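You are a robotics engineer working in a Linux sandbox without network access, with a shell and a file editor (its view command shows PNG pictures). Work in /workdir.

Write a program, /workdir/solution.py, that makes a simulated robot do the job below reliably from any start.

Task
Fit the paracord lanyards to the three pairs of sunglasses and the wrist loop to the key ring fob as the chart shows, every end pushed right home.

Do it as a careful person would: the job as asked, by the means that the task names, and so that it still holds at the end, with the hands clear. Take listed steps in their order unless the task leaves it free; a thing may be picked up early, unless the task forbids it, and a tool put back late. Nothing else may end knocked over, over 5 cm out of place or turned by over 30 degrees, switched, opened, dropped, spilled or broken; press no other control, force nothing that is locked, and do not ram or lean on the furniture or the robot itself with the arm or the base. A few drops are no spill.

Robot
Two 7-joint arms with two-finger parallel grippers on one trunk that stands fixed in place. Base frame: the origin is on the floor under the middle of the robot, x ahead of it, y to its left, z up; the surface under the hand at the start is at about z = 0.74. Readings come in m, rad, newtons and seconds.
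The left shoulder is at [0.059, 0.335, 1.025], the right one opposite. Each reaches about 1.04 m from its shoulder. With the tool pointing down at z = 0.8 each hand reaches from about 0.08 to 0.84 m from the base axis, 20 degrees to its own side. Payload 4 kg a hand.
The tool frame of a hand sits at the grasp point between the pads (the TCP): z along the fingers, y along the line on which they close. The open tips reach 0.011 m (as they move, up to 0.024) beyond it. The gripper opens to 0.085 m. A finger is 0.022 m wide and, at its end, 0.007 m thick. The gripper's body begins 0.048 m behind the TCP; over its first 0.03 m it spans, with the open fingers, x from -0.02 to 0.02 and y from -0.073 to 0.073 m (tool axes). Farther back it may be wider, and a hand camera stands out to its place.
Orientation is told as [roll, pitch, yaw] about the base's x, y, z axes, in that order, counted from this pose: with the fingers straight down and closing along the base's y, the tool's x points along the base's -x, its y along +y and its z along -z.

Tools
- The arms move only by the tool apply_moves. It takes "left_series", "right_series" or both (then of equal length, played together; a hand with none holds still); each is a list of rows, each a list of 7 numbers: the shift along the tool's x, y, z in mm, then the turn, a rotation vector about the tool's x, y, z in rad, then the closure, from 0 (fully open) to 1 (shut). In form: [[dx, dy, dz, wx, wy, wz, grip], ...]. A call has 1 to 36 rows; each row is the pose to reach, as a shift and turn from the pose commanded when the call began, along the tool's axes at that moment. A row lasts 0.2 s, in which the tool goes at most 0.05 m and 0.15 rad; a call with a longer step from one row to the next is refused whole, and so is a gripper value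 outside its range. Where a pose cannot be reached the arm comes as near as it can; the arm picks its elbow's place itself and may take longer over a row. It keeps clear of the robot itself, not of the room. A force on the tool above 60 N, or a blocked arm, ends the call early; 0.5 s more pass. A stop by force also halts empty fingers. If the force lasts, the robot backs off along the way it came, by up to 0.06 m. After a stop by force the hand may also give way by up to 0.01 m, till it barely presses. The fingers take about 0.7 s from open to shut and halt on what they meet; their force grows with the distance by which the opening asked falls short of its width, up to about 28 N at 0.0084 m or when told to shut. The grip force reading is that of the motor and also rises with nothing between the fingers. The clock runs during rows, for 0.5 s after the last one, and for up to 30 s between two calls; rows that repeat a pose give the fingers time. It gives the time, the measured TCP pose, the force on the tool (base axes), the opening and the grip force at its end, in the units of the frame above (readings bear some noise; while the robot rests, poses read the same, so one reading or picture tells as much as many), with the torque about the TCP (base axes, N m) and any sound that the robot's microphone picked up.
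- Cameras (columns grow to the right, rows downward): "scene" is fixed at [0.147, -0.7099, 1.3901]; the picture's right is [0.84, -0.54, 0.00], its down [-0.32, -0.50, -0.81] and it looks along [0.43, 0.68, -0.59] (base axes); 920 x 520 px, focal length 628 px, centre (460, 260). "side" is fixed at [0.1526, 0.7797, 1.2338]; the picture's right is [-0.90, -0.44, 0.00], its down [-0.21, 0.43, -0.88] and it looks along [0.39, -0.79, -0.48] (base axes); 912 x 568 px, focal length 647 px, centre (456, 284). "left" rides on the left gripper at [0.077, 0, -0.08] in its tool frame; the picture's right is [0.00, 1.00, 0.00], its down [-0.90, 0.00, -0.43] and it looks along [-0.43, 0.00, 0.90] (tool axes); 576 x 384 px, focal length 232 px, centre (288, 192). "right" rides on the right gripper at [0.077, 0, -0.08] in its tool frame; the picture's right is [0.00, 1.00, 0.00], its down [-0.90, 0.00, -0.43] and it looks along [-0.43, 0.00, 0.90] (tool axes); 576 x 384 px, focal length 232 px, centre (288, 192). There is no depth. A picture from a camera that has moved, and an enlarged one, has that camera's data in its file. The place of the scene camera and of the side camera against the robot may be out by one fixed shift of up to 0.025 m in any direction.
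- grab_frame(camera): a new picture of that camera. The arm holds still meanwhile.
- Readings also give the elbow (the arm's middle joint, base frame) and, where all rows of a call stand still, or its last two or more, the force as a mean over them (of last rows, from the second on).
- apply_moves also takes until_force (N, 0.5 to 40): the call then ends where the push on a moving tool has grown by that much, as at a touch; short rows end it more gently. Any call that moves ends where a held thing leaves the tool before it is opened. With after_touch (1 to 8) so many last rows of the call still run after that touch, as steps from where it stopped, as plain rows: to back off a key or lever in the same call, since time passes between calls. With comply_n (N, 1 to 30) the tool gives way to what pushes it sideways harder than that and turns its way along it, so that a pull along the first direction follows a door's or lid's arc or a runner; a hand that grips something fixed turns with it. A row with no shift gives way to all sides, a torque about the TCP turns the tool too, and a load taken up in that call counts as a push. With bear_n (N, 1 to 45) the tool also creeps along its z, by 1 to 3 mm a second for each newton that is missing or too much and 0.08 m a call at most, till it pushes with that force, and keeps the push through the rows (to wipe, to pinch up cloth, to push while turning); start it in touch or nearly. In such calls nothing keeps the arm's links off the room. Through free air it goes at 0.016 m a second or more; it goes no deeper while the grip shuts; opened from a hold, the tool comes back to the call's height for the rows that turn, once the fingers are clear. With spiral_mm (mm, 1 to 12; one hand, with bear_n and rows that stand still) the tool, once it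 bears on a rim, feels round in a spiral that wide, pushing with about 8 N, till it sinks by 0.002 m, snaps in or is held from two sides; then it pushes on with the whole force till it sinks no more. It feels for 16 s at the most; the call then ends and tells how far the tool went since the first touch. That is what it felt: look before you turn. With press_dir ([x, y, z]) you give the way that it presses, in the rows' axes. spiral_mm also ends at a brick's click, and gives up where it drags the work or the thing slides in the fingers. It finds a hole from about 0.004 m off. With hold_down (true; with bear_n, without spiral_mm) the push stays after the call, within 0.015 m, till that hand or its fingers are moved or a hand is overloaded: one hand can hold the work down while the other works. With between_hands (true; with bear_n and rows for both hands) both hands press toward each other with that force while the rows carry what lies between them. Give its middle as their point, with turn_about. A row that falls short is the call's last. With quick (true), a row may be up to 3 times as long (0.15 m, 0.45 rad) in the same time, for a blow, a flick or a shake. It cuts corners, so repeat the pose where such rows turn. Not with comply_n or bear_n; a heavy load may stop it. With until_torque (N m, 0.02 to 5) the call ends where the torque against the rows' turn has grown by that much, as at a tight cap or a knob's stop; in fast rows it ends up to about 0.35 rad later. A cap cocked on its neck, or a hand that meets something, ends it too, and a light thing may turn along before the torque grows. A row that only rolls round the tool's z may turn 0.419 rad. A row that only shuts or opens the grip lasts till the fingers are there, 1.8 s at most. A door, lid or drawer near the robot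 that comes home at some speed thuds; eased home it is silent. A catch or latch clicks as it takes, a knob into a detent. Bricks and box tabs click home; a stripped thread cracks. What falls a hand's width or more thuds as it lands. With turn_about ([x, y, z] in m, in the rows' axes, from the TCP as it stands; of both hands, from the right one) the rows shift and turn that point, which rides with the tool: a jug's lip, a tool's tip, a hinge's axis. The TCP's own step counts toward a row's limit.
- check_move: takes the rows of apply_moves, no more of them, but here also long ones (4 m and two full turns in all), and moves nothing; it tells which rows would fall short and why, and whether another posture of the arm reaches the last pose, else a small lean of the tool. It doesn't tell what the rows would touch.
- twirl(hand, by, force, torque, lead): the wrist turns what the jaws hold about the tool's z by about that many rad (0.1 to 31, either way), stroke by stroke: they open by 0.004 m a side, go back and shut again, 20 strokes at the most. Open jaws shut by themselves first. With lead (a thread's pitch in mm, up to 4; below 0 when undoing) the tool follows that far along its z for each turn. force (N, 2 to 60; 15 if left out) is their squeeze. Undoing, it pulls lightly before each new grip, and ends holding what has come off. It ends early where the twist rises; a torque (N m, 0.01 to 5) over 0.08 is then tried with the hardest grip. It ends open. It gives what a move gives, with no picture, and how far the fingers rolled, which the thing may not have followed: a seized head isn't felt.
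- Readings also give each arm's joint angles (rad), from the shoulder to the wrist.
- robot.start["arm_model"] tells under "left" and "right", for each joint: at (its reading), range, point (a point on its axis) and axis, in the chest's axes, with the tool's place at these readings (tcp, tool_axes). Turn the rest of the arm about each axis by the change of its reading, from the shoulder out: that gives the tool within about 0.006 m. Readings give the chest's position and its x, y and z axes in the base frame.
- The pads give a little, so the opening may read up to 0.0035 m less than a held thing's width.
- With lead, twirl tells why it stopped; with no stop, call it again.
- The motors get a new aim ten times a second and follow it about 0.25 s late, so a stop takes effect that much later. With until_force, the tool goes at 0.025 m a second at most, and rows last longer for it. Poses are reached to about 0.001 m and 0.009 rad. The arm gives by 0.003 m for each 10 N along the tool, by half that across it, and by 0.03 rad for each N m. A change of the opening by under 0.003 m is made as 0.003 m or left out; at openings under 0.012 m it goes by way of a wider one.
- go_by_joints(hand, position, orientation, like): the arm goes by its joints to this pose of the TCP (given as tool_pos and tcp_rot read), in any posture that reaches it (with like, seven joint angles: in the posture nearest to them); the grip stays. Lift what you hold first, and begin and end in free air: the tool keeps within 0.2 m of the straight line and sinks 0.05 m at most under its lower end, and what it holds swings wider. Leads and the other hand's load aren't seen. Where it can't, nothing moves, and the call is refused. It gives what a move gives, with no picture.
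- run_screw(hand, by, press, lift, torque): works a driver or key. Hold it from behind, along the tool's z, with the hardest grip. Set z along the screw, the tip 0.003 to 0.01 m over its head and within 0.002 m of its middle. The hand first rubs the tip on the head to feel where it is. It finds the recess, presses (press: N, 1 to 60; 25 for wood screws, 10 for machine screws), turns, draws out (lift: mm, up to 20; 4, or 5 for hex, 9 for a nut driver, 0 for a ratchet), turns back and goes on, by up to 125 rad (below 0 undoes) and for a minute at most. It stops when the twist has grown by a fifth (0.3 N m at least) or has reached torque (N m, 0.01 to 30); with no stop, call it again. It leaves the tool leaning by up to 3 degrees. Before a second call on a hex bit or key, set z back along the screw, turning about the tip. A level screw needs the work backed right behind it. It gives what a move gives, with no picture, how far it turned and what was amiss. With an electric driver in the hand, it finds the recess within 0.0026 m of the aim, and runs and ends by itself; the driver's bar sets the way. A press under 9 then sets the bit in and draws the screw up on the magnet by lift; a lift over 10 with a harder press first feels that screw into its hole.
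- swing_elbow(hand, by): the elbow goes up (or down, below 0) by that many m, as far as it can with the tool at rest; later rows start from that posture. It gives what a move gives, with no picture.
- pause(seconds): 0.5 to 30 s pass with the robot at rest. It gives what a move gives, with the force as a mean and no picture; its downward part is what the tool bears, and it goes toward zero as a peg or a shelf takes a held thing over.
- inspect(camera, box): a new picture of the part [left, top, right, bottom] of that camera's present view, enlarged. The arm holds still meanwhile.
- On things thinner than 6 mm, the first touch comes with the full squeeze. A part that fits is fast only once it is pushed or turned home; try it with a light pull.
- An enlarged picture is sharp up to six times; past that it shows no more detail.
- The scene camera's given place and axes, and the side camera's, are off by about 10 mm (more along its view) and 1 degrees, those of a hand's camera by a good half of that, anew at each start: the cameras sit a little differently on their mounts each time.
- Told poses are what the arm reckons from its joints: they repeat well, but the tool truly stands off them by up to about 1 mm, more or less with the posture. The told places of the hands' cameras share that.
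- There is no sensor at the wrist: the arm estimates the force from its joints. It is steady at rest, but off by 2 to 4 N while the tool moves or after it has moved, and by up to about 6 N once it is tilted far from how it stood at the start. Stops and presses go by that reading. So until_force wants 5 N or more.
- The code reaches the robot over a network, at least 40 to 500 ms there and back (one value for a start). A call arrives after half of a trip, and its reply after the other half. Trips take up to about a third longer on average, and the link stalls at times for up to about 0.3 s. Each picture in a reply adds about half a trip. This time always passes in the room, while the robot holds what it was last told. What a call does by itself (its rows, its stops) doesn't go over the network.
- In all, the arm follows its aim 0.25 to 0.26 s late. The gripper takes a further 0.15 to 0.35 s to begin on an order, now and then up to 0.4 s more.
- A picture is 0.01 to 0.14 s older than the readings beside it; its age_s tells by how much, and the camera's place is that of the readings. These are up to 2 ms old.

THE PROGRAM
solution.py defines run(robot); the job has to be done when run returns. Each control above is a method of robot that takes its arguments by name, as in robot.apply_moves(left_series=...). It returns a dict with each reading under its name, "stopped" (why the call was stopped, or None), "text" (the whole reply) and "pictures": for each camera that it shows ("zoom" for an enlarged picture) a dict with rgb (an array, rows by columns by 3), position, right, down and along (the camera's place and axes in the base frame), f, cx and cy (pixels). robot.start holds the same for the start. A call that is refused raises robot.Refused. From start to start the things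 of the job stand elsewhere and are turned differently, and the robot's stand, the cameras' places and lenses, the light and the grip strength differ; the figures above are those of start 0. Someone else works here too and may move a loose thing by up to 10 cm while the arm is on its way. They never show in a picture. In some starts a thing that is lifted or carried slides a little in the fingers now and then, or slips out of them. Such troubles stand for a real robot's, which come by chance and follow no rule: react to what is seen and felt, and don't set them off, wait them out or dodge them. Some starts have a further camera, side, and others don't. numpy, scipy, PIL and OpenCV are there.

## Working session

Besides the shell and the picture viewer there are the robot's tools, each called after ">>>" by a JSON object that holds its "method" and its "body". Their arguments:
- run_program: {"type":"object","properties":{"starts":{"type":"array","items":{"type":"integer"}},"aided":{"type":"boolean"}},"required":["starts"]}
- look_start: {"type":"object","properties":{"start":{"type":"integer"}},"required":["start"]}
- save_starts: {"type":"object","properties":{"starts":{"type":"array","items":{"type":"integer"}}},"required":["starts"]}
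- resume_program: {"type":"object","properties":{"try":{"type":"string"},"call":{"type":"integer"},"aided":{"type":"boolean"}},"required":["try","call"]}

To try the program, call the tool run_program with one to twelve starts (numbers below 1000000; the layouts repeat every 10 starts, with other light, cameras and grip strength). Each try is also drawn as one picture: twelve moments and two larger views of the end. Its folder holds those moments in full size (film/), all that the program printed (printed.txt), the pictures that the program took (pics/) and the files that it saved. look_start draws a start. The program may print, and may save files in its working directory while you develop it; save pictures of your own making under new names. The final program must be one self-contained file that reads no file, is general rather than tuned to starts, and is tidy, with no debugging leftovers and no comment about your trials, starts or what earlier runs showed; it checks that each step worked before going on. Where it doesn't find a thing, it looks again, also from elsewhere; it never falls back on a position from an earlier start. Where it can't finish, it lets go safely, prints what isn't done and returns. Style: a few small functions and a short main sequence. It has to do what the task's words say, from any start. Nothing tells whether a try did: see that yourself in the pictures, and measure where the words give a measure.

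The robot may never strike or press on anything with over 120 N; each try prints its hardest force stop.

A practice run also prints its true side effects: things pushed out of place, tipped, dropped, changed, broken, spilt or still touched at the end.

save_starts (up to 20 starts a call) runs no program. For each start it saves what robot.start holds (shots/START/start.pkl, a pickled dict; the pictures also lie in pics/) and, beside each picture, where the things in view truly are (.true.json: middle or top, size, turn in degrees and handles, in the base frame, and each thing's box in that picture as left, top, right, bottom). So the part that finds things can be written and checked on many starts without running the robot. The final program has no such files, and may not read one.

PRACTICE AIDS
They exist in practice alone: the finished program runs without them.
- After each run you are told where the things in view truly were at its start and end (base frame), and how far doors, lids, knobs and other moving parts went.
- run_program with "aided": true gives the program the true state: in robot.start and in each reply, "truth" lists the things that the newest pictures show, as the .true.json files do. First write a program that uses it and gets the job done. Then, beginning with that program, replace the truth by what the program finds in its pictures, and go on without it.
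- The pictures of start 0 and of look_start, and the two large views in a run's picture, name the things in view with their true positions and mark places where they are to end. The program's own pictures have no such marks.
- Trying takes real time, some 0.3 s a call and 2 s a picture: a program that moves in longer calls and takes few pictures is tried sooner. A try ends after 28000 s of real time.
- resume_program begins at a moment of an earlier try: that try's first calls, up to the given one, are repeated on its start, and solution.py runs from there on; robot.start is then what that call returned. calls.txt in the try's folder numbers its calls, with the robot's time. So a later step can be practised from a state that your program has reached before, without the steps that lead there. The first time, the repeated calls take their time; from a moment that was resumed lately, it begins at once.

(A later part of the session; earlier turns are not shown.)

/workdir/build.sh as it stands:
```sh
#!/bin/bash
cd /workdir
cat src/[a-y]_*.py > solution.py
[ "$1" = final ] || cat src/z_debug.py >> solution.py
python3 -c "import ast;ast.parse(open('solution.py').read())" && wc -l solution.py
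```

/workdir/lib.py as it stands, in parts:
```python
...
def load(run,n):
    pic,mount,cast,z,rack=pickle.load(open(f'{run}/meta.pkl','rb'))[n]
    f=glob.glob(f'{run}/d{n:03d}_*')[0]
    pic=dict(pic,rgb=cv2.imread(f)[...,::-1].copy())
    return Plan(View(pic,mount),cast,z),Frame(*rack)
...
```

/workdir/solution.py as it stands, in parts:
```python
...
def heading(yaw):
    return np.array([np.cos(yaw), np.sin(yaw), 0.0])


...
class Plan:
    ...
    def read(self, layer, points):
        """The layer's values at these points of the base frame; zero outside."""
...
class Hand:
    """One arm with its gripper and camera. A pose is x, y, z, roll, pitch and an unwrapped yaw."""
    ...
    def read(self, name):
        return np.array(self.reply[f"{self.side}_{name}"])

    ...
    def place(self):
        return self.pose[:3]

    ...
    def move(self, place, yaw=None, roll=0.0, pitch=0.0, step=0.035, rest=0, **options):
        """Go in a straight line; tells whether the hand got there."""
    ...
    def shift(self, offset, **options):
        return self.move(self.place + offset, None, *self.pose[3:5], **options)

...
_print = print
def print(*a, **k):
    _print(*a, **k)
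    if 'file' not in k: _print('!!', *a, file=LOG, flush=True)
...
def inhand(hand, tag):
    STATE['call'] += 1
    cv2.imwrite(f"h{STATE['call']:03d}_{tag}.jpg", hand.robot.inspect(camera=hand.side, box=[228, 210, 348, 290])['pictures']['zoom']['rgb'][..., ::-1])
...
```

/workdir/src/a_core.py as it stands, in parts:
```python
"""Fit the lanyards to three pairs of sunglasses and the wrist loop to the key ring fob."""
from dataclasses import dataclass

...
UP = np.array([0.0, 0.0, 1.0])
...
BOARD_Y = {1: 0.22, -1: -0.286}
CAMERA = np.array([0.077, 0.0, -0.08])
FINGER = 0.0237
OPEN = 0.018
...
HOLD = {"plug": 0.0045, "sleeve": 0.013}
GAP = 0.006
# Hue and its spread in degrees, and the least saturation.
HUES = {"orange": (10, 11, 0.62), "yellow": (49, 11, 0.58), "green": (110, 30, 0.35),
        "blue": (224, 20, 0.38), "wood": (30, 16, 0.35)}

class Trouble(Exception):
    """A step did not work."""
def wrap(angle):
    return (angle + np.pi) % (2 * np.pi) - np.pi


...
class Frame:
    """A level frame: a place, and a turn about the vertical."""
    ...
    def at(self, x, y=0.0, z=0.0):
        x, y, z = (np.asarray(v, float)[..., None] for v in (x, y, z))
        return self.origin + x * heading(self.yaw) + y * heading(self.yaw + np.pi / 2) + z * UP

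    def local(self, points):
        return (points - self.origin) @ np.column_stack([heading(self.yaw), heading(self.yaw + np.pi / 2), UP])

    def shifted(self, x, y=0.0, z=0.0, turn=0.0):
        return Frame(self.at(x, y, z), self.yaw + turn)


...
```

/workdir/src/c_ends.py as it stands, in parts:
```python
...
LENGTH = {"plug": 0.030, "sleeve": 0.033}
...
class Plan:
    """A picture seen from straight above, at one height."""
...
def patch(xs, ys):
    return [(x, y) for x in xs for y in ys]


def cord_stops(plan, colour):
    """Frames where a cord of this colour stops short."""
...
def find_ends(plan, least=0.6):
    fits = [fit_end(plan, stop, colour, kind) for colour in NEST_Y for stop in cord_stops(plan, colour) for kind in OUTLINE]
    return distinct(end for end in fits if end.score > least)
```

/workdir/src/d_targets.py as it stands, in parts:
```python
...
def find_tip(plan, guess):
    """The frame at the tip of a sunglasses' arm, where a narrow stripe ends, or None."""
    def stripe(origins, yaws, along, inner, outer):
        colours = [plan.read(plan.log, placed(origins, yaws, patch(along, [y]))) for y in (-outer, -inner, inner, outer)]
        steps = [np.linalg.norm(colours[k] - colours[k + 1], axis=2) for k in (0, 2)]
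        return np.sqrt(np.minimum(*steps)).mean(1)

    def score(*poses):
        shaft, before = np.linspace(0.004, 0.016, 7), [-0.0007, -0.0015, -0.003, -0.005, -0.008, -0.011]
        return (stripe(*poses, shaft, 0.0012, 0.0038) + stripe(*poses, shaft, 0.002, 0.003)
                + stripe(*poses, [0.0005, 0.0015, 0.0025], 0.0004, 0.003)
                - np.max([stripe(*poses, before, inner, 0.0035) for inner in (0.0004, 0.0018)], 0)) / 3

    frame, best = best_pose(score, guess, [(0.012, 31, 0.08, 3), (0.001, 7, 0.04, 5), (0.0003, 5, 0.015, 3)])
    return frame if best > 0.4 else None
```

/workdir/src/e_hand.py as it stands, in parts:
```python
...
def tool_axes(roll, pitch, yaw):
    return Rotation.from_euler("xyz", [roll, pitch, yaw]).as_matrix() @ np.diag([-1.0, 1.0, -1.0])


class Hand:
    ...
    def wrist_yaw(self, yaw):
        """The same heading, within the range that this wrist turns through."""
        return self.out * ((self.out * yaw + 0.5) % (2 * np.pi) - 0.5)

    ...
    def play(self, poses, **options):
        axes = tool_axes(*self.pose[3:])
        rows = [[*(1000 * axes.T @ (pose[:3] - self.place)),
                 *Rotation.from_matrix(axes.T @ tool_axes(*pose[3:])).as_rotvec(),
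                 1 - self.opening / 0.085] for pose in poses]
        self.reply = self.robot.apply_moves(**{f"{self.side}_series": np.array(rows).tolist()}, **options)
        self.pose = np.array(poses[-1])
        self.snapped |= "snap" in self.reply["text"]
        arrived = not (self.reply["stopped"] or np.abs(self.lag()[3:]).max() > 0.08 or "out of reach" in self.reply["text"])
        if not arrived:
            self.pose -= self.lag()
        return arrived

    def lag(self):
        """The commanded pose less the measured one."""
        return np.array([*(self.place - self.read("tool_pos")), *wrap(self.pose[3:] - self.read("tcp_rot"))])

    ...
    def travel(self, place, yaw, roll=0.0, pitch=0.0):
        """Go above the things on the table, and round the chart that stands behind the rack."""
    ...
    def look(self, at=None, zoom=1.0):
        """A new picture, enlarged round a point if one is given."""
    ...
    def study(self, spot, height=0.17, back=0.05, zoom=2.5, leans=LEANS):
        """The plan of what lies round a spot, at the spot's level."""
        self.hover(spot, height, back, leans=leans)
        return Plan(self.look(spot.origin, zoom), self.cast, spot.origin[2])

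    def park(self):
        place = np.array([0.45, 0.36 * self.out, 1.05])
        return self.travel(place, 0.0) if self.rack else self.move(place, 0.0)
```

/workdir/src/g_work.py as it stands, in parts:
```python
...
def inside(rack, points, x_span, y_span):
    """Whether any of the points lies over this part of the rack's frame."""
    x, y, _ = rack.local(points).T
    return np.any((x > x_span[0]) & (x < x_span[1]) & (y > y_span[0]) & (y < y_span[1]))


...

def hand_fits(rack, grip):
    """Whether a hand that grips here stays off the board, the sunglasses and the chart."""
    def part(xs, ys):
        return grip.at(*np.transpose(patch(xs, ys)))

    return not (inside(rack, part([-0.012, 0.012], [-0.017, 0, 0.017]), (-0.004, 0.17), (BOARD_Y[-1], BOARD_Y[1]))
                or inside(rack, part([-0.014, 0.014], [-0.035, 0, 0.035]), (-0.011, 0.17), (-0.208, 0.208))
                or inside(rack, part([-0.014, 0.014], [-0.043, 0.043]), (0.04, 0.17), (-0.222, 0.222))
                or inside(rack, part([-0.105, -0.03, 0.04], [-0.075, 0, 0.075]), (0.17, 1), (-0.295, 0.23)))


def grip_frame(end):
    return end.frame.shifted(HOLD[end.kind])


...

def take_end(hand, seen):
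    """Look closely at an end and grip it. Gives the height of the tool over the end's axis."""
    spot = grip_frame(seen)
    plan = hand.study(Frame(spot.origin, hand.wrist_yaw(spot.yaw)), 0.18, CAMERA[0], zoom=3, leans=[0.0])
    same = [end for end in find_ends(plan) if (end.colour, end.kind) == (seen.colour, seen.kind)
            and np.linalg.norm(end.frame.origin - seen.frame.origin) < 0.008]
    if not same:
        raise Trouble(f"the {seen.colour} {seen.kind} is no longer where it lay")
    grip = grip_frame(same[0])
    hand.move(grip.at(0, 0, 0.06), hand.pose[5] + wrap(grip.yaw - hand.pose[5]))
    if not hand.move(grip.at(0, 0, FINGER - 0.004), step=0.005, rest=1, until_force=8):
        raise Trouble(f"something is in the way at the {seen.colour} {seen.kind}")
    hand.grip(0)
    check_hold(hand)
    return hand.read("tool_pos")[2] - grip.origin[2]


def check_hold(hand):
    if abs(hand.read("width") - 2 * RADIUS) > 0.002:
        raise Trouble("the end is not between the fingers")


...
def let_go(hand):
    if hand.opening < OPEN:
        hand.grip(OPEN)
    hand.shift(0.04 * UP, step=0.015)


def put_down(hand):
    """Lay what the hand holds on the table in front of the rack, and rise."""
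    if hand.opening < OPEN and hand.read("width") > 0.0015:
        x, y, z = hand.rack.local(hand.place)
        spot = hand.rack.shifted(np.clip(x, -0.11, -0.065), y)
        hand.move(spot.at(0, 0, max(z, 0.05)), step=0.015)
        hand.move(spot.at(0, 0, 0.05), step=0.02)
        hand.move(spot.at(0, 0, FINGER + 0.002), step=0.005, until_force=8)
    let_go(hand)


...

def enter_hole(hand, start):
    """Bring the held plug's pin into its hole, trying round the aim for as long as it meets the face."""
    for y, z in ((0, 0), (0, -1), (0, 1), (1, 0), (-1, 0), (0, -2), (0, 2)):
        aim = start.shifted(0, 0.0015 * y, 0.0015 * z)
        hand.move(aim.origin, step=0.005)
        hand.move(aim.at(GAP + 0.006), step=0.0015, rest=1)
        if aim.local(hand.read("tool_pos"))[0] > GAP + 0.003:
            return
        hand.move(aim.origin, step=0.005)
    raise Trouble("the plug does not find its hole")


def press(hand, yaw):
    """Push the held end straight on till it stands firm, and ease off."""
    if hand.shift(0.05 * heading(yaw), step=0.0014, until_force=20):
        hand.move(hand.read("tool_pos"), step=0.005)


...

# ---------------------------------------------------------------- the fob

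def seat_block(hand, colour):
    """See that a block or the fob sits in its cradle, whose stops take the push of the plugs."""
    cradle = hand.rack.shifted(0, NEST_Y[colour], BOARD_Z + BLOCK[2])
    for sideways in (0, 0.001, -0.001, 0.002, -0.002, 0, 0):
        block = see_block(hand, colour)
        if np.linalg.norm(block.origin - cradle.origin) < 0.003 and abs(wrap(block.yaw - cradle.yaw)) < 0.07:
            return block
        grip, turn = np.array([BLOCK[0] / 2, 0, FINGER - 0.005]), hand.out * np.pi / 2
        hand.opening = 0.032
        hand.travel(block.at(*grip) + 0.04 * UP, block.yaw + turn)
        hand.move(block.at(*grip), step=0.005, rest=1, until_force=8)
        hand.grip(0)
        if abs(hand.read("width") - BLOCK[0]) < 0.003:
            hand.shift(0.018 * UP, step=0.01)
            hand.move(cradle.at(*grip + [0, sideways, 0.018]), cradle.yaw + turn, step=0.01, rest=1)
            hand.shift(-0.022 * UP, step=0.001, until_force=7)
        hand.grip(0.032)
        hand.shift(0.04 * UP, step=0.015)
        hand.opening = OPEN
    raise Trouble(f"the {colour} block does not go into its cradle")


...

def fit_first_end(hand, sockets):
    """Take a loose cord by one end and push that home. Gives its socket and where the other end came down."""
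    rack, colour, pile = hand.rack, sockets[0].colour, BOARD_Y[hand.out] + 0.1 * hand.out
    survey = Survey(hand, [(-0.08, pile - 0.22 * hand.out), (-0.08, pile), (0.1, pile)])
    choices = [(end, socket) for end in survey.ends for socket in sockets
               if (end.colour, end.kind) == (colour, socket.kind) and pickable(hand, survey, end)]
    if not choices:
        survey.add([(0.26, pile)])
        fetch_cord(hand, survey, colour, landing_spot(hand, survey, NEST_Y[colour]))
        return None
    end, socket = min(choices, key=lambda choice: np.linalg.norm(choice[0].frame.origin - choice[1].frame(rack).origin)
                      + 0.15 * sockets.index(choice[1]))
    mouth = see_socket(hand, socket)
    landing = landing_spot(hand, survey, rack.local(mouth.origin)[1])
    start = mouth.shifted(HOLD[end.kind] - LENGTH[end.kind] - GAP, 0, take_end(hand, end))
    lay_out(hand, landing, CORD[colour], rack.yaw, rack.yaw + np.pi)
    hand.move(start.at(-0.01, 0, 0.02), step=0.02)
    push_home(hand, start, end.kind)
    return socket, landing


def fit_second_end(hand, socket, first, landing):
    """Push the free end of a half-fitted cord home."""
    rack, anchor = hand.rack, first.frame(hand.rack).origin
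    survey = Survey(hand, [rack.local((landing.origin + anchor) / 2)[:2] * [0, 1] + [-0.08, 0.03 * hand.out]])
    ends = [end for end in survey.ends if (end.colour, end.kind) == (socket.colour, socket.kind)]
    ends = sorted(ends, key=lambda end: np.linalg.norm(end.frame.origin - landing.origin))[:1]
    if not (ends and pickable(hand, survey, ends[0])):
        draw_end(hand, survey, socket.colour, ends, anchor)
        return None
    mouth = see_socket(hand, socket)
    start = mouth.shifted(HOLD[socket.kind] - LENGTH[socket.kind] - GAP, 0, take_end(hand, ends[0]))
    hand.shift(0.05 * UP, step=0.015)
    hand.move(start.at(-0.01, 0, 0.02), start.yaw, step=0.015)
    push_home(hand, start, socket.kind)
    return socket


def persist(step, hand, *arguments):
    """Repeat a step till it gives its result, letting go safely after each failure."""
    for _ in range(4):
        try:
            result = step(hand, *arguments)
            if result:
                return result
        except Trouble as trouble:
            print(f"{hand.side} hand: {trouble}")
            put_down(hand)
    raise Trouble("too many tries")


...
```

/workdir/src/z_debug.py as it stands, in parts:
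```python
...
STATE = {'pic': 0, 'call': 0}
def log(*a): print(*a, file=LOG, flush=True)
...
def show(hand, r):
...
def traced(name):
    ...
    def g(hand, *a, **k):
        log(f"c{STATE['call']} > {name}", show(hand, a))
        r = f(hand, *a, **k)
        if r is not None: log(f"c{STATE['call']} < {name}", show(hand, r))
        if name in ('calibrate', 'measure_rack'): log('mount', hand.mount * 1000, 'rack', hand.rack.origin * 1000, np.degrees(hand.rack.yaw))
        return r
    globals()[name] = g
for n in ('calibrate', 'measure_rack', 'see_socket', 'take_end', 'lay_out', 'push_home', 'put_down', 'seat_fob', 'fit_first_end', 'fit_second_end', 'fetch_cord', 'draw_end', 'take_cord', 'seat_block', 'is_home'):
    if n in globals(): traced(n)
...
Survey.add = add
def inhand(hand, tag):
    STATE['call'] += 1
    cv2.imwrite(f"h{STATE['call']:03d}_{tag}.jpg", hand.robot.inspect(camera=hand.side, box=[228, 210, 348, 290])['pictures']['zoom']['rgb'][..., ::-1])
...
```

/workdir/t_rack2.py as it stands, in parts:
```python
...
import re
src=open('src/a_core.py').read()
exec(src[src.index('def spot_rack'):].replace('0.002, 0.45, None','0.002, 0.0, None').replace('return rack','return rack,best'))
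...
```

View /workdir/v/m.png

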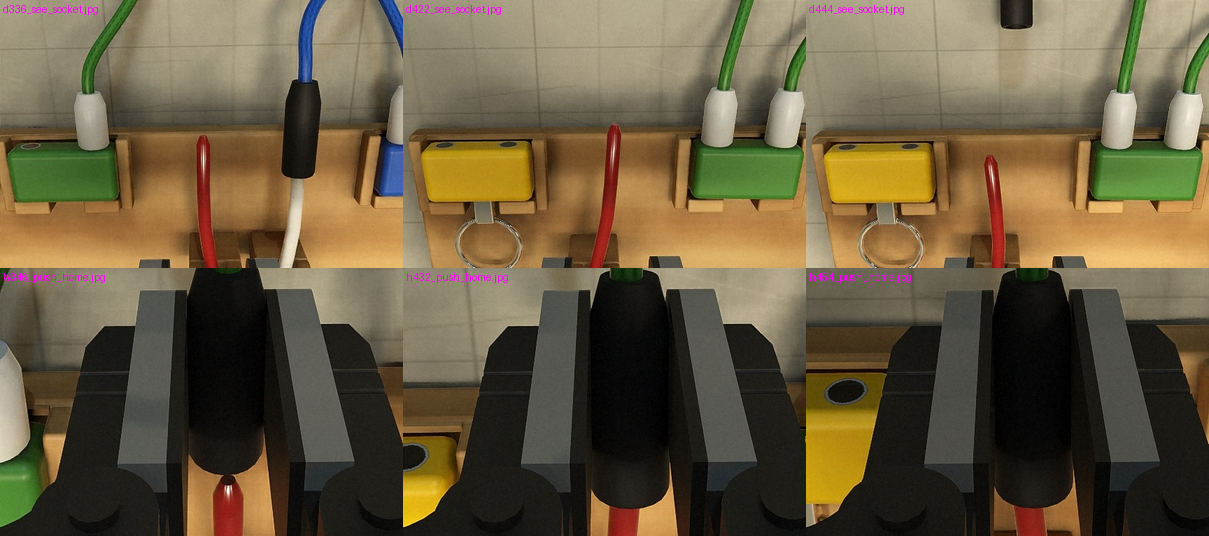

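```bash
cd /workdir && cat > t_pairs.py <<'EOF'
import glob,sys,cv2,numpy as np
fs=sorted(glob.glob(sys.argv[1]+'/h*.jpg')); ims=[]
for a,b in zip(fs,fs[1:]):
    if 'take' in a and 'push' in b:
        im=np.hstack([cv2.resize(cv2.imread(f)[:,210:366],None,fx=.45,fy=.45,interpolation=cv2.INTER_AREA) for f in (a,b)])
        im=np.clip(255*(im/255.)**0.7,0,255).astype(np.uint8)
        cv2.putText(im,b.split('/h')[-1][:3],(2,12),0,0.45,(255,0,255),1); ims.append(np.pad(im,((0,3),(0,6),(0,0)),constant_values=255))
while len(ims)%8: ims.append(ims[0]*0)
cv2.imwrite('v/m.png',np.vstack([np.hstack(ims[k:k+8]) for k in range(0,len(ims),8)]))
EOF
python3 t_pairs.py runs/021_start5
```

```text
(no output)
```

View /workdir/v/m.png

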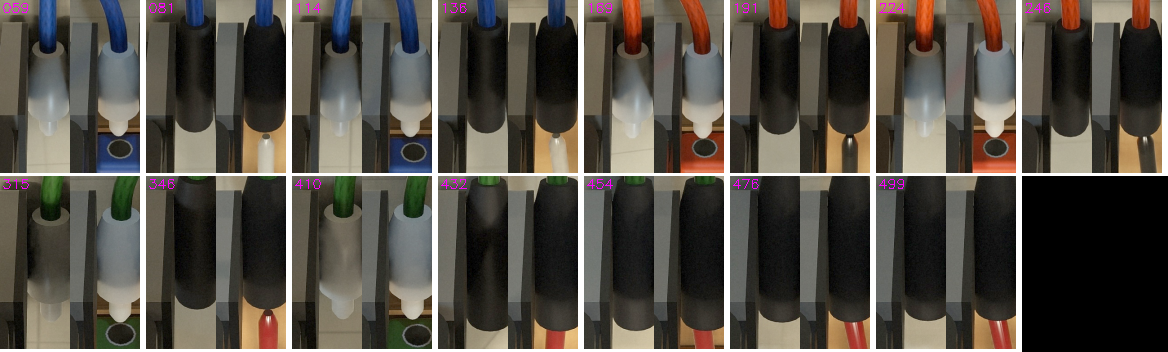

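```bash
cd /workdir && python3 t_pairs.py runs/021_start6; grep -c "" runs/021_start6/log.txt; grep -B1 -A8 "push_home.*plug" runs/021_start[367]/log.txt | grep -v "snap\|>\|<\|^--\|survey" | grep "err \[ *[3-9]" | cut -c1-150 | head -20
```

```text
223
runs/021_start3/log.txt-   c225 t349 move l [-22.6 160.7  39.8] err [ 3.2 -0.   0.1] yaw0.01 w11.8 F [-6.3 -0.8  1.5] 
runs/021_start3/log.txt-   c453 t704 move r [ -22.2 -266.    40. ] err [ 3.  -0.1 -0.4] yaw-0.00 w11.8 F [-5.2  0.8 -0.5] 
runs/021_start6/log.txt-   c116 t187 move l [-23.5  12.8  39.1] err [ 4.  -0.2  0.7] yaw-0.00 w11.9 F [-7.   1.5  3.4] 
runs/021_start6/log.txt-   c174 t277 move l [-22.6 135.4  40.2] err [ 3.1  0.1 -0.3] yaw0.00 w11.9 F [-7.6  0.8  0.9] 
runs/021_start6/log.txt-   c177 t281 move l [-22.6 135.3  39.1] err [ 3.1  0.2 -0.7] yaw0.00 w11.9 F [-7.1 -0.1  3.5] 
runs/021_start6/log.txt-   c180 t286 move l [-22.8 135.2  40. ] err [3.3 0.3 1.4] yaw0.00 w11.9 F [-5.5  0.6 -0.8] 
runs/021_start6/log.txt-   c183 t290 move l [-22.7 135.8  39.3] err [3.2 1.2 0.6] yaw0.00 w11.9 F [-6.5  1.   1.4] 
runs/021_start6/log.txt-   c187 t295 move l [-22.6 133.9  39.9] err [3.1 0.1 1.2] yaw0.00 w11.9 F [-5.1  0.1 -0.3] 
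```

View /workdir/v/m.png

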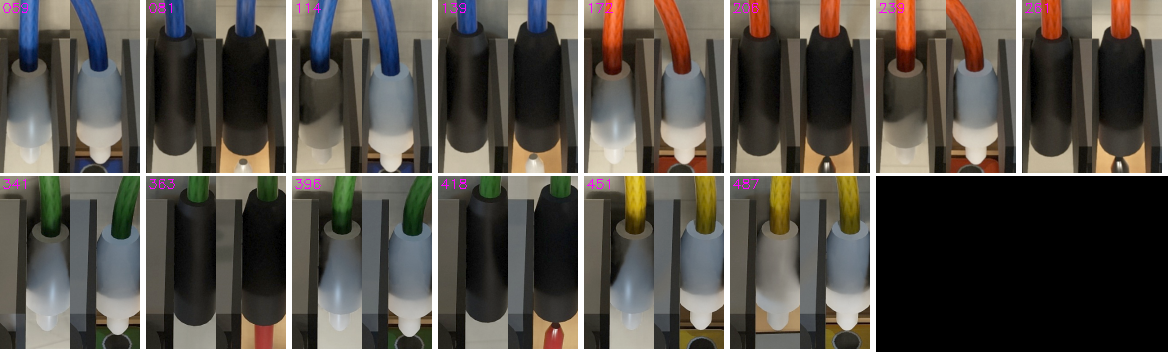

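```bash
cd /workdir && cat > x.py <<'EOF'
def run(robot):
    robot.start['pictures']={c:robot.grab_frame(camera=c)['pictures'][c] for c in('left','right')}
    side='left' if robot.start['left_width']<0.015 else 'right'
    h=Hand(robot,side); h.opening=0
    p0=h.place.copy()
    for k in range(14):
        h.shift((0.002 if k else 0.006)*heading(0),step=0.001,rest=3)
        _print(6+2*k,(h.read('tool_pos')-p0)*1000,h.read('force'),'snap' in h.reply['text'])
        if k in (2,3): inhand(h,f'k{k}')
        if np.linalg.norm(h.read('force'))>20: break
EOF
./build.sh; cat x.py >> solution.py
```

```text
1005 solution.py
```

>>> {"method": "resume_program", "body": {"try": "021_start5", "call": 315}}

```text
start 5: the program ran to its end; ended at 512 s after 17 calls; force stops 0; side effects: green cord r a is still touched; picture: runs/022_start5/film.png
truly, at the start (base frame, m): orange lanyard cord middle [0.686, 0.344, 0.743]; orange cord sleeve middle [0.836, 0.349, 0.746], turned -87.0 degrees; orange cord plug middle [0.537, 0.335, 0.746], turned -87.0 degrees; orange lanyard cord middle [0.768, 0.277, 0.743]; orange cord plug middle [0.621, 0.303, 0.746], turned -100.0 degrees; orange cord sleeve middle [0.916, 0.25, 0.746], turned -100.0 degrees; blue lanyard cord middle [0.7, 0.242, 0.743]; blue cord sleeve middle [0.85, 0.243, 0.746], turned -90.0 degrees; blue cord plug middle [0.55, 0.243, 0.746], turned -90.0 degrees; blue lanyard cord middle [0.672, 0.202, 0.743]; blue cord plug middle [0.524, 0.212, 0.746], turned -94.0 degrees; blue cord sleeve middle [0.822, 0.19, 0.746], turned -94.0 degrees; green lanyard cord middle [0.839, -0.351, 0.744]; green cord sleeve middle [0.883, -0.44, 0.746], turned -107.0 degrees; green cord plug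 middle [0.932, -0.297, 0.746], turned 84.0 degrees; green lanyard cord middle [0.691, -0.367, 0.743]
truly, at the end (base frame, m): orange lanyard cord middle [0.545, 0.147, 0.752]; orange cord sleeve middle [0.616, 0.167, 0.78], turned 15.0 degrees; orange cord plug middle [0.621, 0.123, 0.76], turned 91.0 degrees; orange lanyard cord middle [0.553, 0.083, 0.751]; orange cord plug middle [0.621, 0.097, 0.76], turned 93.0 degrees; orange cord sleeve middle [0.614, 0.055, 0.78], turned 91.0 degrees; blue lanyard cord middle [0.544, -0.002, 0.752]; blue cord sleeve middle [0.614, 0.017, 0.78], turned 73.0 degrees; blue cord plug middle [0.621, -0.025, 0.76], turned 91.0 degrees; blue lanyard cord middle [0.555, -0.065, 0.751]; blue cord plug middle [0.621, -0.05, 0.76], turned 91.0 degrees; blue cord sleeve middle [0.616, -0.095, 0.78], turned 94.0 degrees; green lanyard cord middle [0.809, -0.374, 0.743]; green cord sleeve middle [0.882, -0.44, 0.746], turned -111.0 degrees; green lanyard cord middle [0.549, -0.203, 0.745]; green cord plug middle [0.622, -0.172, 0.76], turned 90.0 degrees
6 [ 6.1 -0.2 -0.4] [ 0.   1.1 -0.7] False
8 [ 7.6  0.3 -0.2] [-2.4  0.2 -0.3] False
10 [ 8.8  0.2 -0.1] [-3.6 -0.2  0. ] False
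12 [ 9.6  0.2 -0.1] [-7.  -0.2  1. ] False
14 [11.1  0.2  0.1] [-8.5 -1.   1.5] False
16 [11.6  0.4  0. ] [-10.6  -0.9   2. ] False
18 [15.8  0.2  0.1] [-6.6 -1.   0.4] True
20 [15.9  0.2  0.2] [-9.5 -0.6  1.4] False
22 [16.1  0.3  0.2] [-12.7  -1.6   2.9] False
24 [16.2  0.5  0.3] [-17.   -2.2   4.4] False
26 [16.5  0.6  0.2] [-19.2  -1.9   4.9] False
28 [18.8  0.7 -1.1] [-18.8  -1.7   3.4] False
30 [18.9  0.8 -1.1] [-22.3  -1.9   4.6] False
```

>>> {"method": "resume_program", "body": {"try": "021_start5", "call": 410}}

```text
start 5: the program ran to its end; ended at 664 s after 17 calls; force stops 0; side effects: green cord l a is still touched; picture: runs/023_start5/film.png
truly, at the start (base frame, m): orange lanyard cord middle [0.686, 0.344, 0.743]; orange cord sleeve middle [0.836, 0.349, 0.746], turned -87.0 degrees; orange cord plug middle [0.537, 0.335, 0.746], turned -87.0 degrees; orange lanyard cord middle [0.768, 0.277, 0.743]; orange cord plug middle [0.621, 0.303, 0.746], turned -100.0 degrees; orange cord sleeve middle [0.916, 0.25, 0.746], turned -100.0 degrees; blue lanyard cord middle [0.7, 0.242, 0.743]; blue cord sleeve middle [0.85, 0.243, 0.746], turned -90.0 degrees; blue cord plug middle [0.55, 0.243, 0.746], turned -90.0 degrees; blue lanyard cord middle [0.672, 0.202, 0.743]; blue cord plug middle [0.524, 0.212, 0.746], turned -94.0 degrees; blue cord sleeve middle [0.822, 0.19, 0.746], turned -94.0 degrees; green lanyard cord middle [0.839, -0.351, 0.744]; green cord sleeve middle [0.883, -0.44, 0.746], turned -107.0 degrees; green cord plug middle [0.932, -0.297, 0.746], turned 84.0 degrees; green lanyard cord middle [0.691, -0.367, 0.743]
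truly, at the end (base frame, m): orange lanyard cord middle [0.545, 0.147, 0.752]; orange cord sleeve middle [0.616, 0.167, 0.78], turned 15.0 degrees; orange cord plug middle [0.621, 0.123, 0.76], turned 91.0 degrees; orange lanyard cord middle [0.553, 0.083, 0.751]; orange cord plug middle [0.621, 0.097, 0.76], turned 93.0 degrees; orange cord sleeve middle [0.614, 0.055, 0.78], turned 91.0 degrees; blue lanyard cord middle [0.544, -0.002, 0.752]; blue cord sleeve middle [0.614, 0.017, 0.78], turned 73.0 degrees; blue cord plug middle [0.621, -0.025, 0.76], turned 91.0 degrees; blue lanyard cord middle [0.555, -0.065, 0.751]; blue cord plug middle [0.621, -0.05, 0.76], turned 91.0 degrees; blue cord sleeve middle [0.616, -0.095, 0.78], turned 94.0 degrees; green lanyard cord middle [0.53, -0.234, 0.746]; green cord sleeve middle [0.546, -0.348, 0.748], turned -60.0 degrees; green cord plug middle [0.622, -0.197, 0.76], turned -118.0 degrees; green lanyard cord middle [0.552, -0.147, 0.752]
6 [6.1 1.1 0.1] [-1.1  0.2 -0.9] False
8 [8.1 0.8 0.1] [-1.4  0.1 -0.8] False
10 [ 8.9  0.8 -0.1] [-3.7 -0.2 -0.1] False
12 [10.   0.7  0.3] [-5.5  0.1  0.6] False
14 [10.5  0.8  0.3] [-7.5 -0.8  1.5] False
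16 [12.   0.7  0.2] [-9.7 -0.6  1.9] False
18 [12.7  0.9  0.3] [-11.9  -1.3   2.4] False
20 [16.8  0.7  0.2] [-6.3 -0.7  1.4] True
22 [16.9  0.7  0.2] [-10.8  -1.5   2.7] False
24 [17.2  0.8  0.1] [-15.3  -2.    3.9] False
26 [17.3  0.9  0. ] [-17.1  -2.5   4.5] False
28 [18.8  0.8 -0.6] [-19.   -1.9   3.6] False
30 [19.1  0.9 -0.6] [-22.7  -2.8   4.7] False
```

```bash
cd /workdir && python3 - <<'EOF'
import pickle,numpy as np,glob
np.set_printoptions(precision=2,suppress=True,linewidth=160)
for s in sorted(glob.glob('shots/*/start.pkl'))[:12]:
    d=pickle.load(open(s,'rb')); print(s[6:10],*[np.r_[d[f'{h}_tool_pos'],d[f'{h}_joint angles'][:4]] for h in('left','right')])
m=d['arm_model']
for h in('left','right'): print([j['range'] for j in m[h]['joints']] if 'joints' in m[h] else m[h].keys())
EOF
cat > x.py <<'EOF'
def run(robot):
    np.set_printoptions(precision=2)
    for side in ('left','right'):
        h=Hand(robot,side); _print(side,h.read('joint angles'))
        r=robot.go_by_joints(hand=side,position=[0.45,0.36*h.out,1.05],orientation=[0,0,0],like=[-0.2,0.7,-0.7,1.6,0.5,1.1,2.4]); h.reply=r; h.pose=np.array([*h.read('tool_pos'),*h.read('tcp_rot')])
        _print('joints',h.read('joint angles'),h.read('elbow'),r['t'],h.read('width'))
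        for p in ([0.55,0.12,1.08],[0.48,0.05,1.08],[0.42,0.18,1.08],[0.31,0.2,1.09],[0.31,0.45,1.09],[0.31,0.45,0.8],[0.6,0.0,0.8],[0.45,0.36,1.05]):
            ok=h.move(np.array(p)*[1,h.out,1]); _print(p,ok,h.read('joint angles'),h.read('elbow'))
EOF
./build.sh; cat x.py >> solution.py
```

```text
0/st [ 0.5   0.21  1.04 -0.13  0.44 -0.62  1.41] [ 0.39 -0.24  1.1  -0.76  0.3  -1.36  1.56]
1/st [ 0.44  0.12  1.09  0.22  0.34 -0.42  1.34] [ 0.51 -0.26  1.04 -0.42  0.54 -0.97  1.4 ]
10/s [ 0.44  0.14  1.11  0.12  0.3  -0.5   1.32] [ 0.49 -0.23  1.07 -0.47  0.55 -1.19  1.38]
11/s [ 0.45  0.09  1.06  0.3   0.39 -0.38  1.36] [ 0.45 -0.31  1.06 -0.83  0.63 -1.54  1.57]
12/s [ 0.49  0.23  1.06 -0.04  0.35 -0.37  1.41] [ 0.48 -0.26  1.08 -0.61  0.59 -1.38  1.41]
13/s [ 0.49  0.24  1.03 -0.1   0.36 -0.43  1.5 ] [ 0.43 -0.17  1.07 -0.19  0.31 -0.81  1.51]
14/s [ 0.45  0.3   1.04 -0.39  0.27 -0.59  1.62] [ 0.52 -0.16  1.01 -0.07  0.56 -0.72  1.35]
15/s [ 0.51  0.18  1.02 -0.16  0.55 -0.81  1.39] [ 0.42 -0.18  1.08 -0.37  0.34 -1.04  1.52]
16/s [ 0.29  0.59  1.09 -0.9   0.09 -0.05  1.63] [ 0.51 -0.19  1.05 -0.17  0.52 -0.8   1.33]
17/s [ 0.5   0.22  1.02 -0.16  0.43 -0.61  1.48] [ 0.48 -0.26  1.06 -0.6   0.6  -1.36  1.45]
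18/s [0.53 0.37 1.02 0.48 0.5  0.92 1.46] [ 0.45 -0.09  1.08  0.36  0.38 -0.29  1.3 ]
19/s [ 0.42  0.19  1.11 -0.04  0.2  -0.51  1.45] [ 0.42 -0.18  1.11 -0.35  0.33 -1.03  1.42]
dict_keys(['at', 'range', 'point', 'axis', 'slides', 'tcp', 'tool_axes'])
dict_keys(['at', 'range', 'point', 'axis', 'slides', 'tcp', 'tool_axes'])
1005 solution.py
```

>>> {"method": "run_program", "body": {"starts": [7]}}

```text
start 7: the program ran to its end; ended at 53 s after 18 calls; force stops 0; side effects: none; picture: runs/024_start7/film.png
truly, at the start (base frame, m): orange lanyard cord middle [0.682, 0.333, 0.743]; orange cord sleeve middle [0.833, 0.334, 0.746], turned -89.0 degrees; orange cord plug middle [0.533, 0.328, 0.746], turned -89.0 degrees; orange lanyard cord middle [0.717, 0.269, 0.743]; orange cord plug middle [0.568, 0.269, 0.746], turned -91.0 degrees; orange cord sleeve middle [0.867, 0.266, 0.746], turned -91.0 degrees; blue lanyard cord middle [0.668, 0.249, 0.743]; blue cord sleeve middle [0.818, 0.25, 0.746], turned -90.0 degrees; blue cord plug middle [0.519, 0.25, 0.746], turned -90.0 degrees; blue lanyard cord middle [0.682, 0.203, 0.743]; blue cord plug middle [0.533, 0.207, 0.746], turned -92.0 degrees; blue cord sleeve middle [0.833, 0.197, 0.746], turned -92.0 degrees; green lanyard cord middle [0.707, -0.33, 0.743]; green cord sleeve middle [0.858, -0.332, 0.746], turned -91.0 degrees; green cord plug middle [0.558, -0.327, 0.746], turned -91.0 degrees; green lanyard cord middle [0.641, -0.429, 0.743]
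truly, at the end (base frame, m): orange lanyard cord middle [0.682, 0.333, 0.743]; orange cord sleeve middle [0.833, 0.334, 0.746], turned -89.0 degrees; orange cord plug middle [0.533, 0.328, 0.746], turned -89.0 degrees; orange lanyard cord middle [0.717, 0.269, 0.743]; orange cord plug middle [0.568, 0.269, 0.746], turned -91.0 degrees; orange cord sleeve middle [0.867, 0.266, 0.746], turned -91.0 degrees; blue lanyard cord middle [0.668, 0.249, 0.743]; blue cord sleeve middle [0.818, 0.25, 0.746], turned -90.0 degrees; blue cord plug middle [0.519, 0.25, 0.746], turned -90.0 degrees; blue lanyard cord middle [0.682, 0.203, 0.743]; blue cord plug middle [0.533, 0.207, 0.746], turned -92.0 degrees; blue cord sleeve middle [0.833, 0.197, 0.746], turned -92.0 degrees; green lanyard cord middle [0.707, -0.33, 0.743]; green cord sleeve middle [0.858, -0.332, 0.746], turned -91.0 degrees; green cord plug middle [0.558, -0.327, 0.746], turned -91.0 degrees; green lanyard cord middle [0.641, -0.429, 0.743]
left [ 0.07  0.57 -0.61  1.23  0.31  1.43  2.49]
joints [-0.93  0.48 -1.28  1.59  0.46  1.43  2.75] [0.16 0.49 1.4 ] 3.3 0.0852
[0.55, 0.12, 1.08] True [-0.02  0.72 -1.02  0.98  0.61  1.7   2.36] [0.33 0.34 1.34]
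[0.48, 0.05, 1.08] True [ 0.1   0.65 -1.03  1.11  0.55  1.65  2.16] [0.31 0.31 1.36]
[0.42, 0.18, 1.08] True [-0.43  0.41 -1.22  1.51  0.39  1.49  2.35] [0.2  0.41 1.41]
[0.31, 0.2, 1.09] True [-1.21  0.18 -1.86  1.76  0.18  1.44  2.46] [0.07 0.4  1.44]
[0.31, 0.45, 1.09] True [-1.61  0.69 -2.05  1.77  0.61  1.71  2.68] [0.04 0.59 1.35]
[0.31, 0.45, 0.8] True [-1.3   0.98 -1.38  2.35  1.24  1.04  2.24] [0.14 0.67 1.26]
[0.6, 0.0, 0.8] True [ 0.16  1.27 -1.16  1.03  1.09  1.4   2.06] [0.46 0.28 1.16]
[0.45, 0.36, 1.05] True [-0.94  0.77 -1.7   1.58  0.77  1.65  2.41] [0.22 0.57 1.33]
right [ 2.15 -0.47  1.36  1.63  0.46  1.61  2.35]
joints [-0.91  0.47 -1.27  1.58  0.46  1.43  2.74] [ 0.17 -0.48  1.4 ] 34.5 0.0852
[0.55, 0.12, 1.08] True [-0.02  0.72 -1.02  0.98  0.6   1.7   2.37] [ 0.33 -0.34  1.35]
[0.48, 0.05, 1.08] True [ 0.09  0.65 -1.06  1.11  0.56  1.65  2.15] [ 0.31 -0.32  1.36]
[0.42, 0.18, 1.08] True [-0.45  0.4  -1.23  1.51  0.38  1.48  2.36] [ 0.2  -0.41  1.41]
[0.31, 0.2, 1.09] True [-1.14  0.25 -1.88  1.76  0.24  1.46  2.37] [ 0.09 -0.43  1.43]
[0.31, 0.45, 1.09] True [-1.58  0.74 -2.08  1.77  0.64  1.74  2.63] [ 0.04 -0.61  1.34]
[0.31, 0.45, 0.8] True [-1.31  1.06 -1.45  2.35  1.26  1.13  2.2 ] [ 0.14 -0.69  1.24]
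[0.6, 0.0, 0.8] True [ 0.15  1.29 -1.22  1.02  1.14  1.43  2.05] [ 0.46 -0.28  1.15]
[0.45, 0.36, 1.05] True [-0.94  0.82 -1.76  1.59  0.81  1.69  2.37] [ 0.23 -0.58  1.32]
```

```bash
cd /workdir && cat > ed.py <<'EOF'
def sub(f, a, b):
    f='/workdir/src/'+f; s=open(f).read(); assert s.count(a)==1,(f,a,s.count(a)); open(f,'w').write(s.replace(a,b))
def block(f, start, stop, text):
    f='/workdir/src/'+f; s=open(f).read(); a=s.index(start); b=s.index(stop,a+1) if stop else len(s); open(f,'w').write(s[:a]+text+s[b:])
EOF
python3 - <<'EOF'
from ed import *
f='e_hand.py'
sub(f,'''        if not arrived:
            self.pose -= self.lag()
''','''        if not arrived:
            self.pose -= self.lag()
        if "left the tool" in (self.reply["stopped"] or ""):
            raise Trouble("the thing slipped out of the fingers")
''')
block(f,'    def park(self):',None,'''    def park(self):
        """Go to one side, high up, and take the posture from which the whole work is in reach."""
        place = np.array([0.45, 0.36 * self.out, 1.05])
        if self.rack:
            self.travel(place, 0.0)
        with suppress(self.robot.Refused):
            self.reply = self.robot.go_by_joints(hand=self.side, position=place.tolist(), orientation=[0, 0, 0], like=POSTURE)
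            self.pose = np.array([*self.read("tool_pos"), *self.read("tcp_rot")])
''')
f='a_core.py'
sub(f,'from dataclasses','from contextlib import suppress\nfrom dataclasses')
sub(f,'GAP = 0.006\n','GAP = 0.006\nPOSTURE = [-0.2, 0.7, -0.7, 1.6, 0.5, 1.1, 2.4]\nREAR = {"plug": -0.0212, "sleeve": -0.0155}\n')
f='d_targets.py'
sub(f,'[(0.012, 31, 0.08, 3),','[(0.018, 46, 0.1, 3),')
f='g_work.py'
block(f,'def hand_fits','def grip_frame','''def footprint(frame, xs, ys):
    return frame.at(*np.transpose(patch(xs, ys)))


def near_chart(rack, grip):
    return inside(rack, footprint(grip, [-0.105, -0.03, 0.04], [-0.075, 0, 0.075]), (0.17, 1), (-0.295, 0.23))


def hand_fits(rack, grip):
    """Whether a hand that grips here stays off the board, the sunglasses and the chart."""
    return not (inside(rack, footprint(grip, [-0.012, 0.012], [-0.017, 0, 0.017]), (-0.004, 0.17), (BOARD_Y[-1], BOARD_Y[1]))
                or inside(rack, footprint(grip, [-0.014, 0.014], [-0.035, 0, 0.035]), (-0.011, 0.17), (-0.208, 0.208))
                or inside(rack, footprint(grip, [-0.014, 0.014], [-0.043, 0.043]), (0.04, 0.17), (-0.222, 0.222))
                or near_chart(rack, grip))


''')
block(f,'def take_end','def check_hold','''def see_end(hand, seen):
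    """An end's frame from straight above, and its tilt, nose up, from a second look from one side."""
    spot = Frame(grip_frame(seen).origin, hand.wrist_yaw(seen.frame.yaw))
    same = [end for end in find_ends(hand.study(spot, 0.18, CAMERA[0], zoom=3, leans=[0.0]))
            if (end.colour, end.kind) == (seen.colour, seen.kind) and np.linalg.norm(end.frame.origin - seen.frame.origin) < 0.008]
    if not same:
        raise Trouble(f"the {seen.colour} {seen.kind} is no longer where it lay")
    frame, length = same[0].frame, LENGTH[seen.kind]
    beside = min((spot.shifted(0, y, 0.125) for y in (-0.12, 0.12)),
                 key=lambda beside: near_chart(hand.rack, beside) + np.linalg.norm(beside.origin - hand.shoulder))
    hand.shift(0.025 * UP)
    hand.move(beside.origin, rest=1)
    view = hand.look(frame.origin, 3)
    aslant = fit_end(Plan(view, hand.cast, frame.origin[2]), frame, seen.colour, seen.kind)
    _, across, height = frame.local(view.position)
    rear, front = -frame.local(aslant.frame.at([0, length]))[:, 1] * height / across
    hand.move(spot.at(0, 0, 0.1))
    tilt = np.arctan2(front - rear, length)
    if aslant.score < 0.5 or (abs(tilt) < 0.08 and rear + front < 0.004):
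        return frame, 0.0
    return frame.shifted(0, 0, max(rear, -0.002)), tilt


def take_end(hand, seen):
    """Grip an end square in the fingers. Gives the height of the tool over the end's axis."""
    frame, tilt = see_end(hand, seen)
    yaw = hand.pose[5] + wrap(frame.yaw - hand.pose[5])
    grip = frame.at(HOLD[seen.kind] * np.cos(tilt), 0, HOLD[seen.kind] * np.sin(tilt))
    along = tool_axes(0, -tilt, yaw)[:, 2]
    overlap = min(0.004, hand.rack.local(grip)[2] - 0.011 * abs(np.sin(tilt)) - 0.001)
    place = grip - (FINGER - overlap) * along
    hand.move(place + 0.04 * UP, yaw, 0, -tilt)
    if not hand.move(place, None, 0, -tilt, step=0.005, rest=1, until_force=8):
        raise Trouble(f"something is in the way at the {seen.colour} {seen.kind}")
    hand.grip(0)
    check_hold(hand)
    return (grip - hand.read("tool_pos")) @ along


''')
block(f,'def enter_hole','# ---------------------------------------------------------------- the fob','''def press(hand, yaw, force):
    """Push the held end straight on till it stands firm."""
    if hand.shift(0.05 * heading(yaw), step=0.0014, until_force=force):
        hand.move(hand.read("tool_pos"), step=0.005)


def push_sleeve(hand, start):
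    press(hand, start.yaw, 20)
    if not hand.snapped:
        hand.move(start.origin, step=0.005)


def push_plug(hand, start):
    """Try round the aim for as long as the pin meets the block's face, then press the plug in."""
    for y, z in ((0, 0), (0, -1), (0, 1), (1, 0), (-1, 0), (0, -2), (0, 2)):
        aim = start.shifted(0, 0.0015 * y, 0.0015 * z)
        hand.move(aim.origin, step=0.005)
        hand.move(aim.at(GAP + 0.005), step=0.0015, rest=1)
        touching = hand.read("tool_pos")
        # The hand rises a little, so that the plug's shoulder clears the cradle's lip.
        hand.move(aim.at(GAP + 0.011, 0, 0.0012), step=0.001, rest=2)
        depth = aim.local(hand.read("tool_pos"))[0]
        if hand.snapped or depth > GAP + 0.004 or depth > aim.local(touching)[0] + 0.0012:
            break
        hand.move(aim.origin, step=0.005)
    else:
        return
    press(hand, start.yaw, 9)
    # Drawing a plug back would drag its block along, so one that sticks is gripped afresh where it is.
    for rise in (0.001, 0.002):
        if not hand.snapped:
            hand.grip(OPEN)
            hand.move(aim.at(GAP + 0.001), step=0.005)
            hand.grip(0)
            hand.shift(rise * UP)
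            press(hand, start.yaw, 22)
    hand.grip(OPEN)


def push_home(hand, start, kind):
    """Push the held end on from in front of its socket; it is home when it snaps."""
    if not hand.move(start.origin, start.yaw, step=0.005, rest=1, until_force=8):
        raise Trouble(f"something is in the way of the {kind}")
    check_hold(hand)
    hand.snapped = False
    (push_plug if kind == "plug" else push_sleeve)(hand, start)
    if not hand.snapped:
        raise Trouble(f"the {kind} did not snap home")
    let_go(hand)


''')
sub(f,'''            hand.shift(0.018 * UP, step=0.01)
            hand.move(cradle.at(*grip + [0, sideways, 0.018]), cradle.yaw + turn, step=0.01, rest=1)
            hand.shift(-0.022 * UP, step=0.001, until_force=7)
''','''            with suppress(Trouble):
                hand.shift(0.017 * UP, step=0.01)
                hand.move(cradle.at(*grip + [0, sideways, 0.017]), cradle.yaw + turn, step=0.01, rest=1)
                hand.shift(-0.022 * UP, step=0.001, until_force=7)
''')
sub(f,'def fit_first_end','''def is_home(hand, socket):
    """Whether an end is seen sitting in this socket."""
    rear = socket.frame(hand.rack).shifted(REAR[socket.kind])
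    plan = hand.study(rear.shifted(0.01), 0.2, CAMERA[0], zoom=3)
    ends = [fit_end(plan, stop, socket.colour, socket.kind) for stop in cord_stops(plan, socket.colour)]
    log('HOME', socket, *[f"{rear.local(e.frame.origin)[:2]*1000} {np.degrees(wrap(e.frame.yaw-rear.yaw)):.0f} {e.score:.2f}" for e in ends if np.linalg.norm(e.frame.origin-rear.origin)<0.018])
    return True


def fit_first_end''')
sub(f,'''    push_home(hand, start, end.kind)
''','''    push_home(hand, start, end.kind)
    is_home(hand, socket)
''')
sub(f,'''    push_home(hand, start, socket.kind)
''','''    push_home(hand, start, socket.kind)
    is_home(hand, socket)
''')
sub(f,'''    for _ in range(4):''','''    for _ in range(6):''')
sub(f,'''            put_down(hand)
    raise''','''            with suppress(Trouble):
                put_down(hand)
            let_go(hand)
    raise''')
f='z_debug.py'
sub(f,"'seat_block', 'is_home')","'see_end')")
sub(f,"'see_socket', 'take_end',","'see_socket',")
sub(f,'''        log(f"c{STATE['call']} > {name}", show(hand, a))''','''        if name not in ('see_socket', 'see_end'): log(f"c{STATE['call']} > {name}", show(hand, a))''')
sub(f,'''def inhand''','''_fe = fit_end
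def fit_end(plan, *a):
    e = _fe(plan, *a)
    if sys._getframe(1).f_code.co_name == 'see_end':
        fr = a[0]; _, across, height = fr.local(plan.view.position)
        log('ASLANT', e.kind, f'{e.score:.2f}', -fr.local(e.frame.at([0, LENGTH[e.kind]]))[:, 1] * height / across * 1000)
    return e
_park = Hand.park
def park(self): _park(self); STATE['call'] += 1
Hand.park = park
def inhand''')
EOF
./build.sh
cat > summ.py <<'EOF'
import sys,glob,re
for run in sorted(sum((glob.glob(f'/workdir/runs/{p}*') for p in sys.argv[1:]),[])):
    L=open(run+'/log.txt').read().split('\n'); out=[]; c=''
    for l in L:
        m=re.match(r' *(c\d+)',l)
        if m: c=m.group(1)
        if l.startswith('!!') or 'NOT OK' in l: out.append(c+' '+l.strip()[:150])
        elif re.search('> (fetch_cord|draw_end)',l): out.append(l[:60])
    print(run[14:], 'snaps',sum('snap' in l and 'heard' in l for l in L), 'thuds', sum('thud' in l for l in L)); 
    for o in out[:14]: print('   ',o)
EOF
```

```text
1071 solution.py
```

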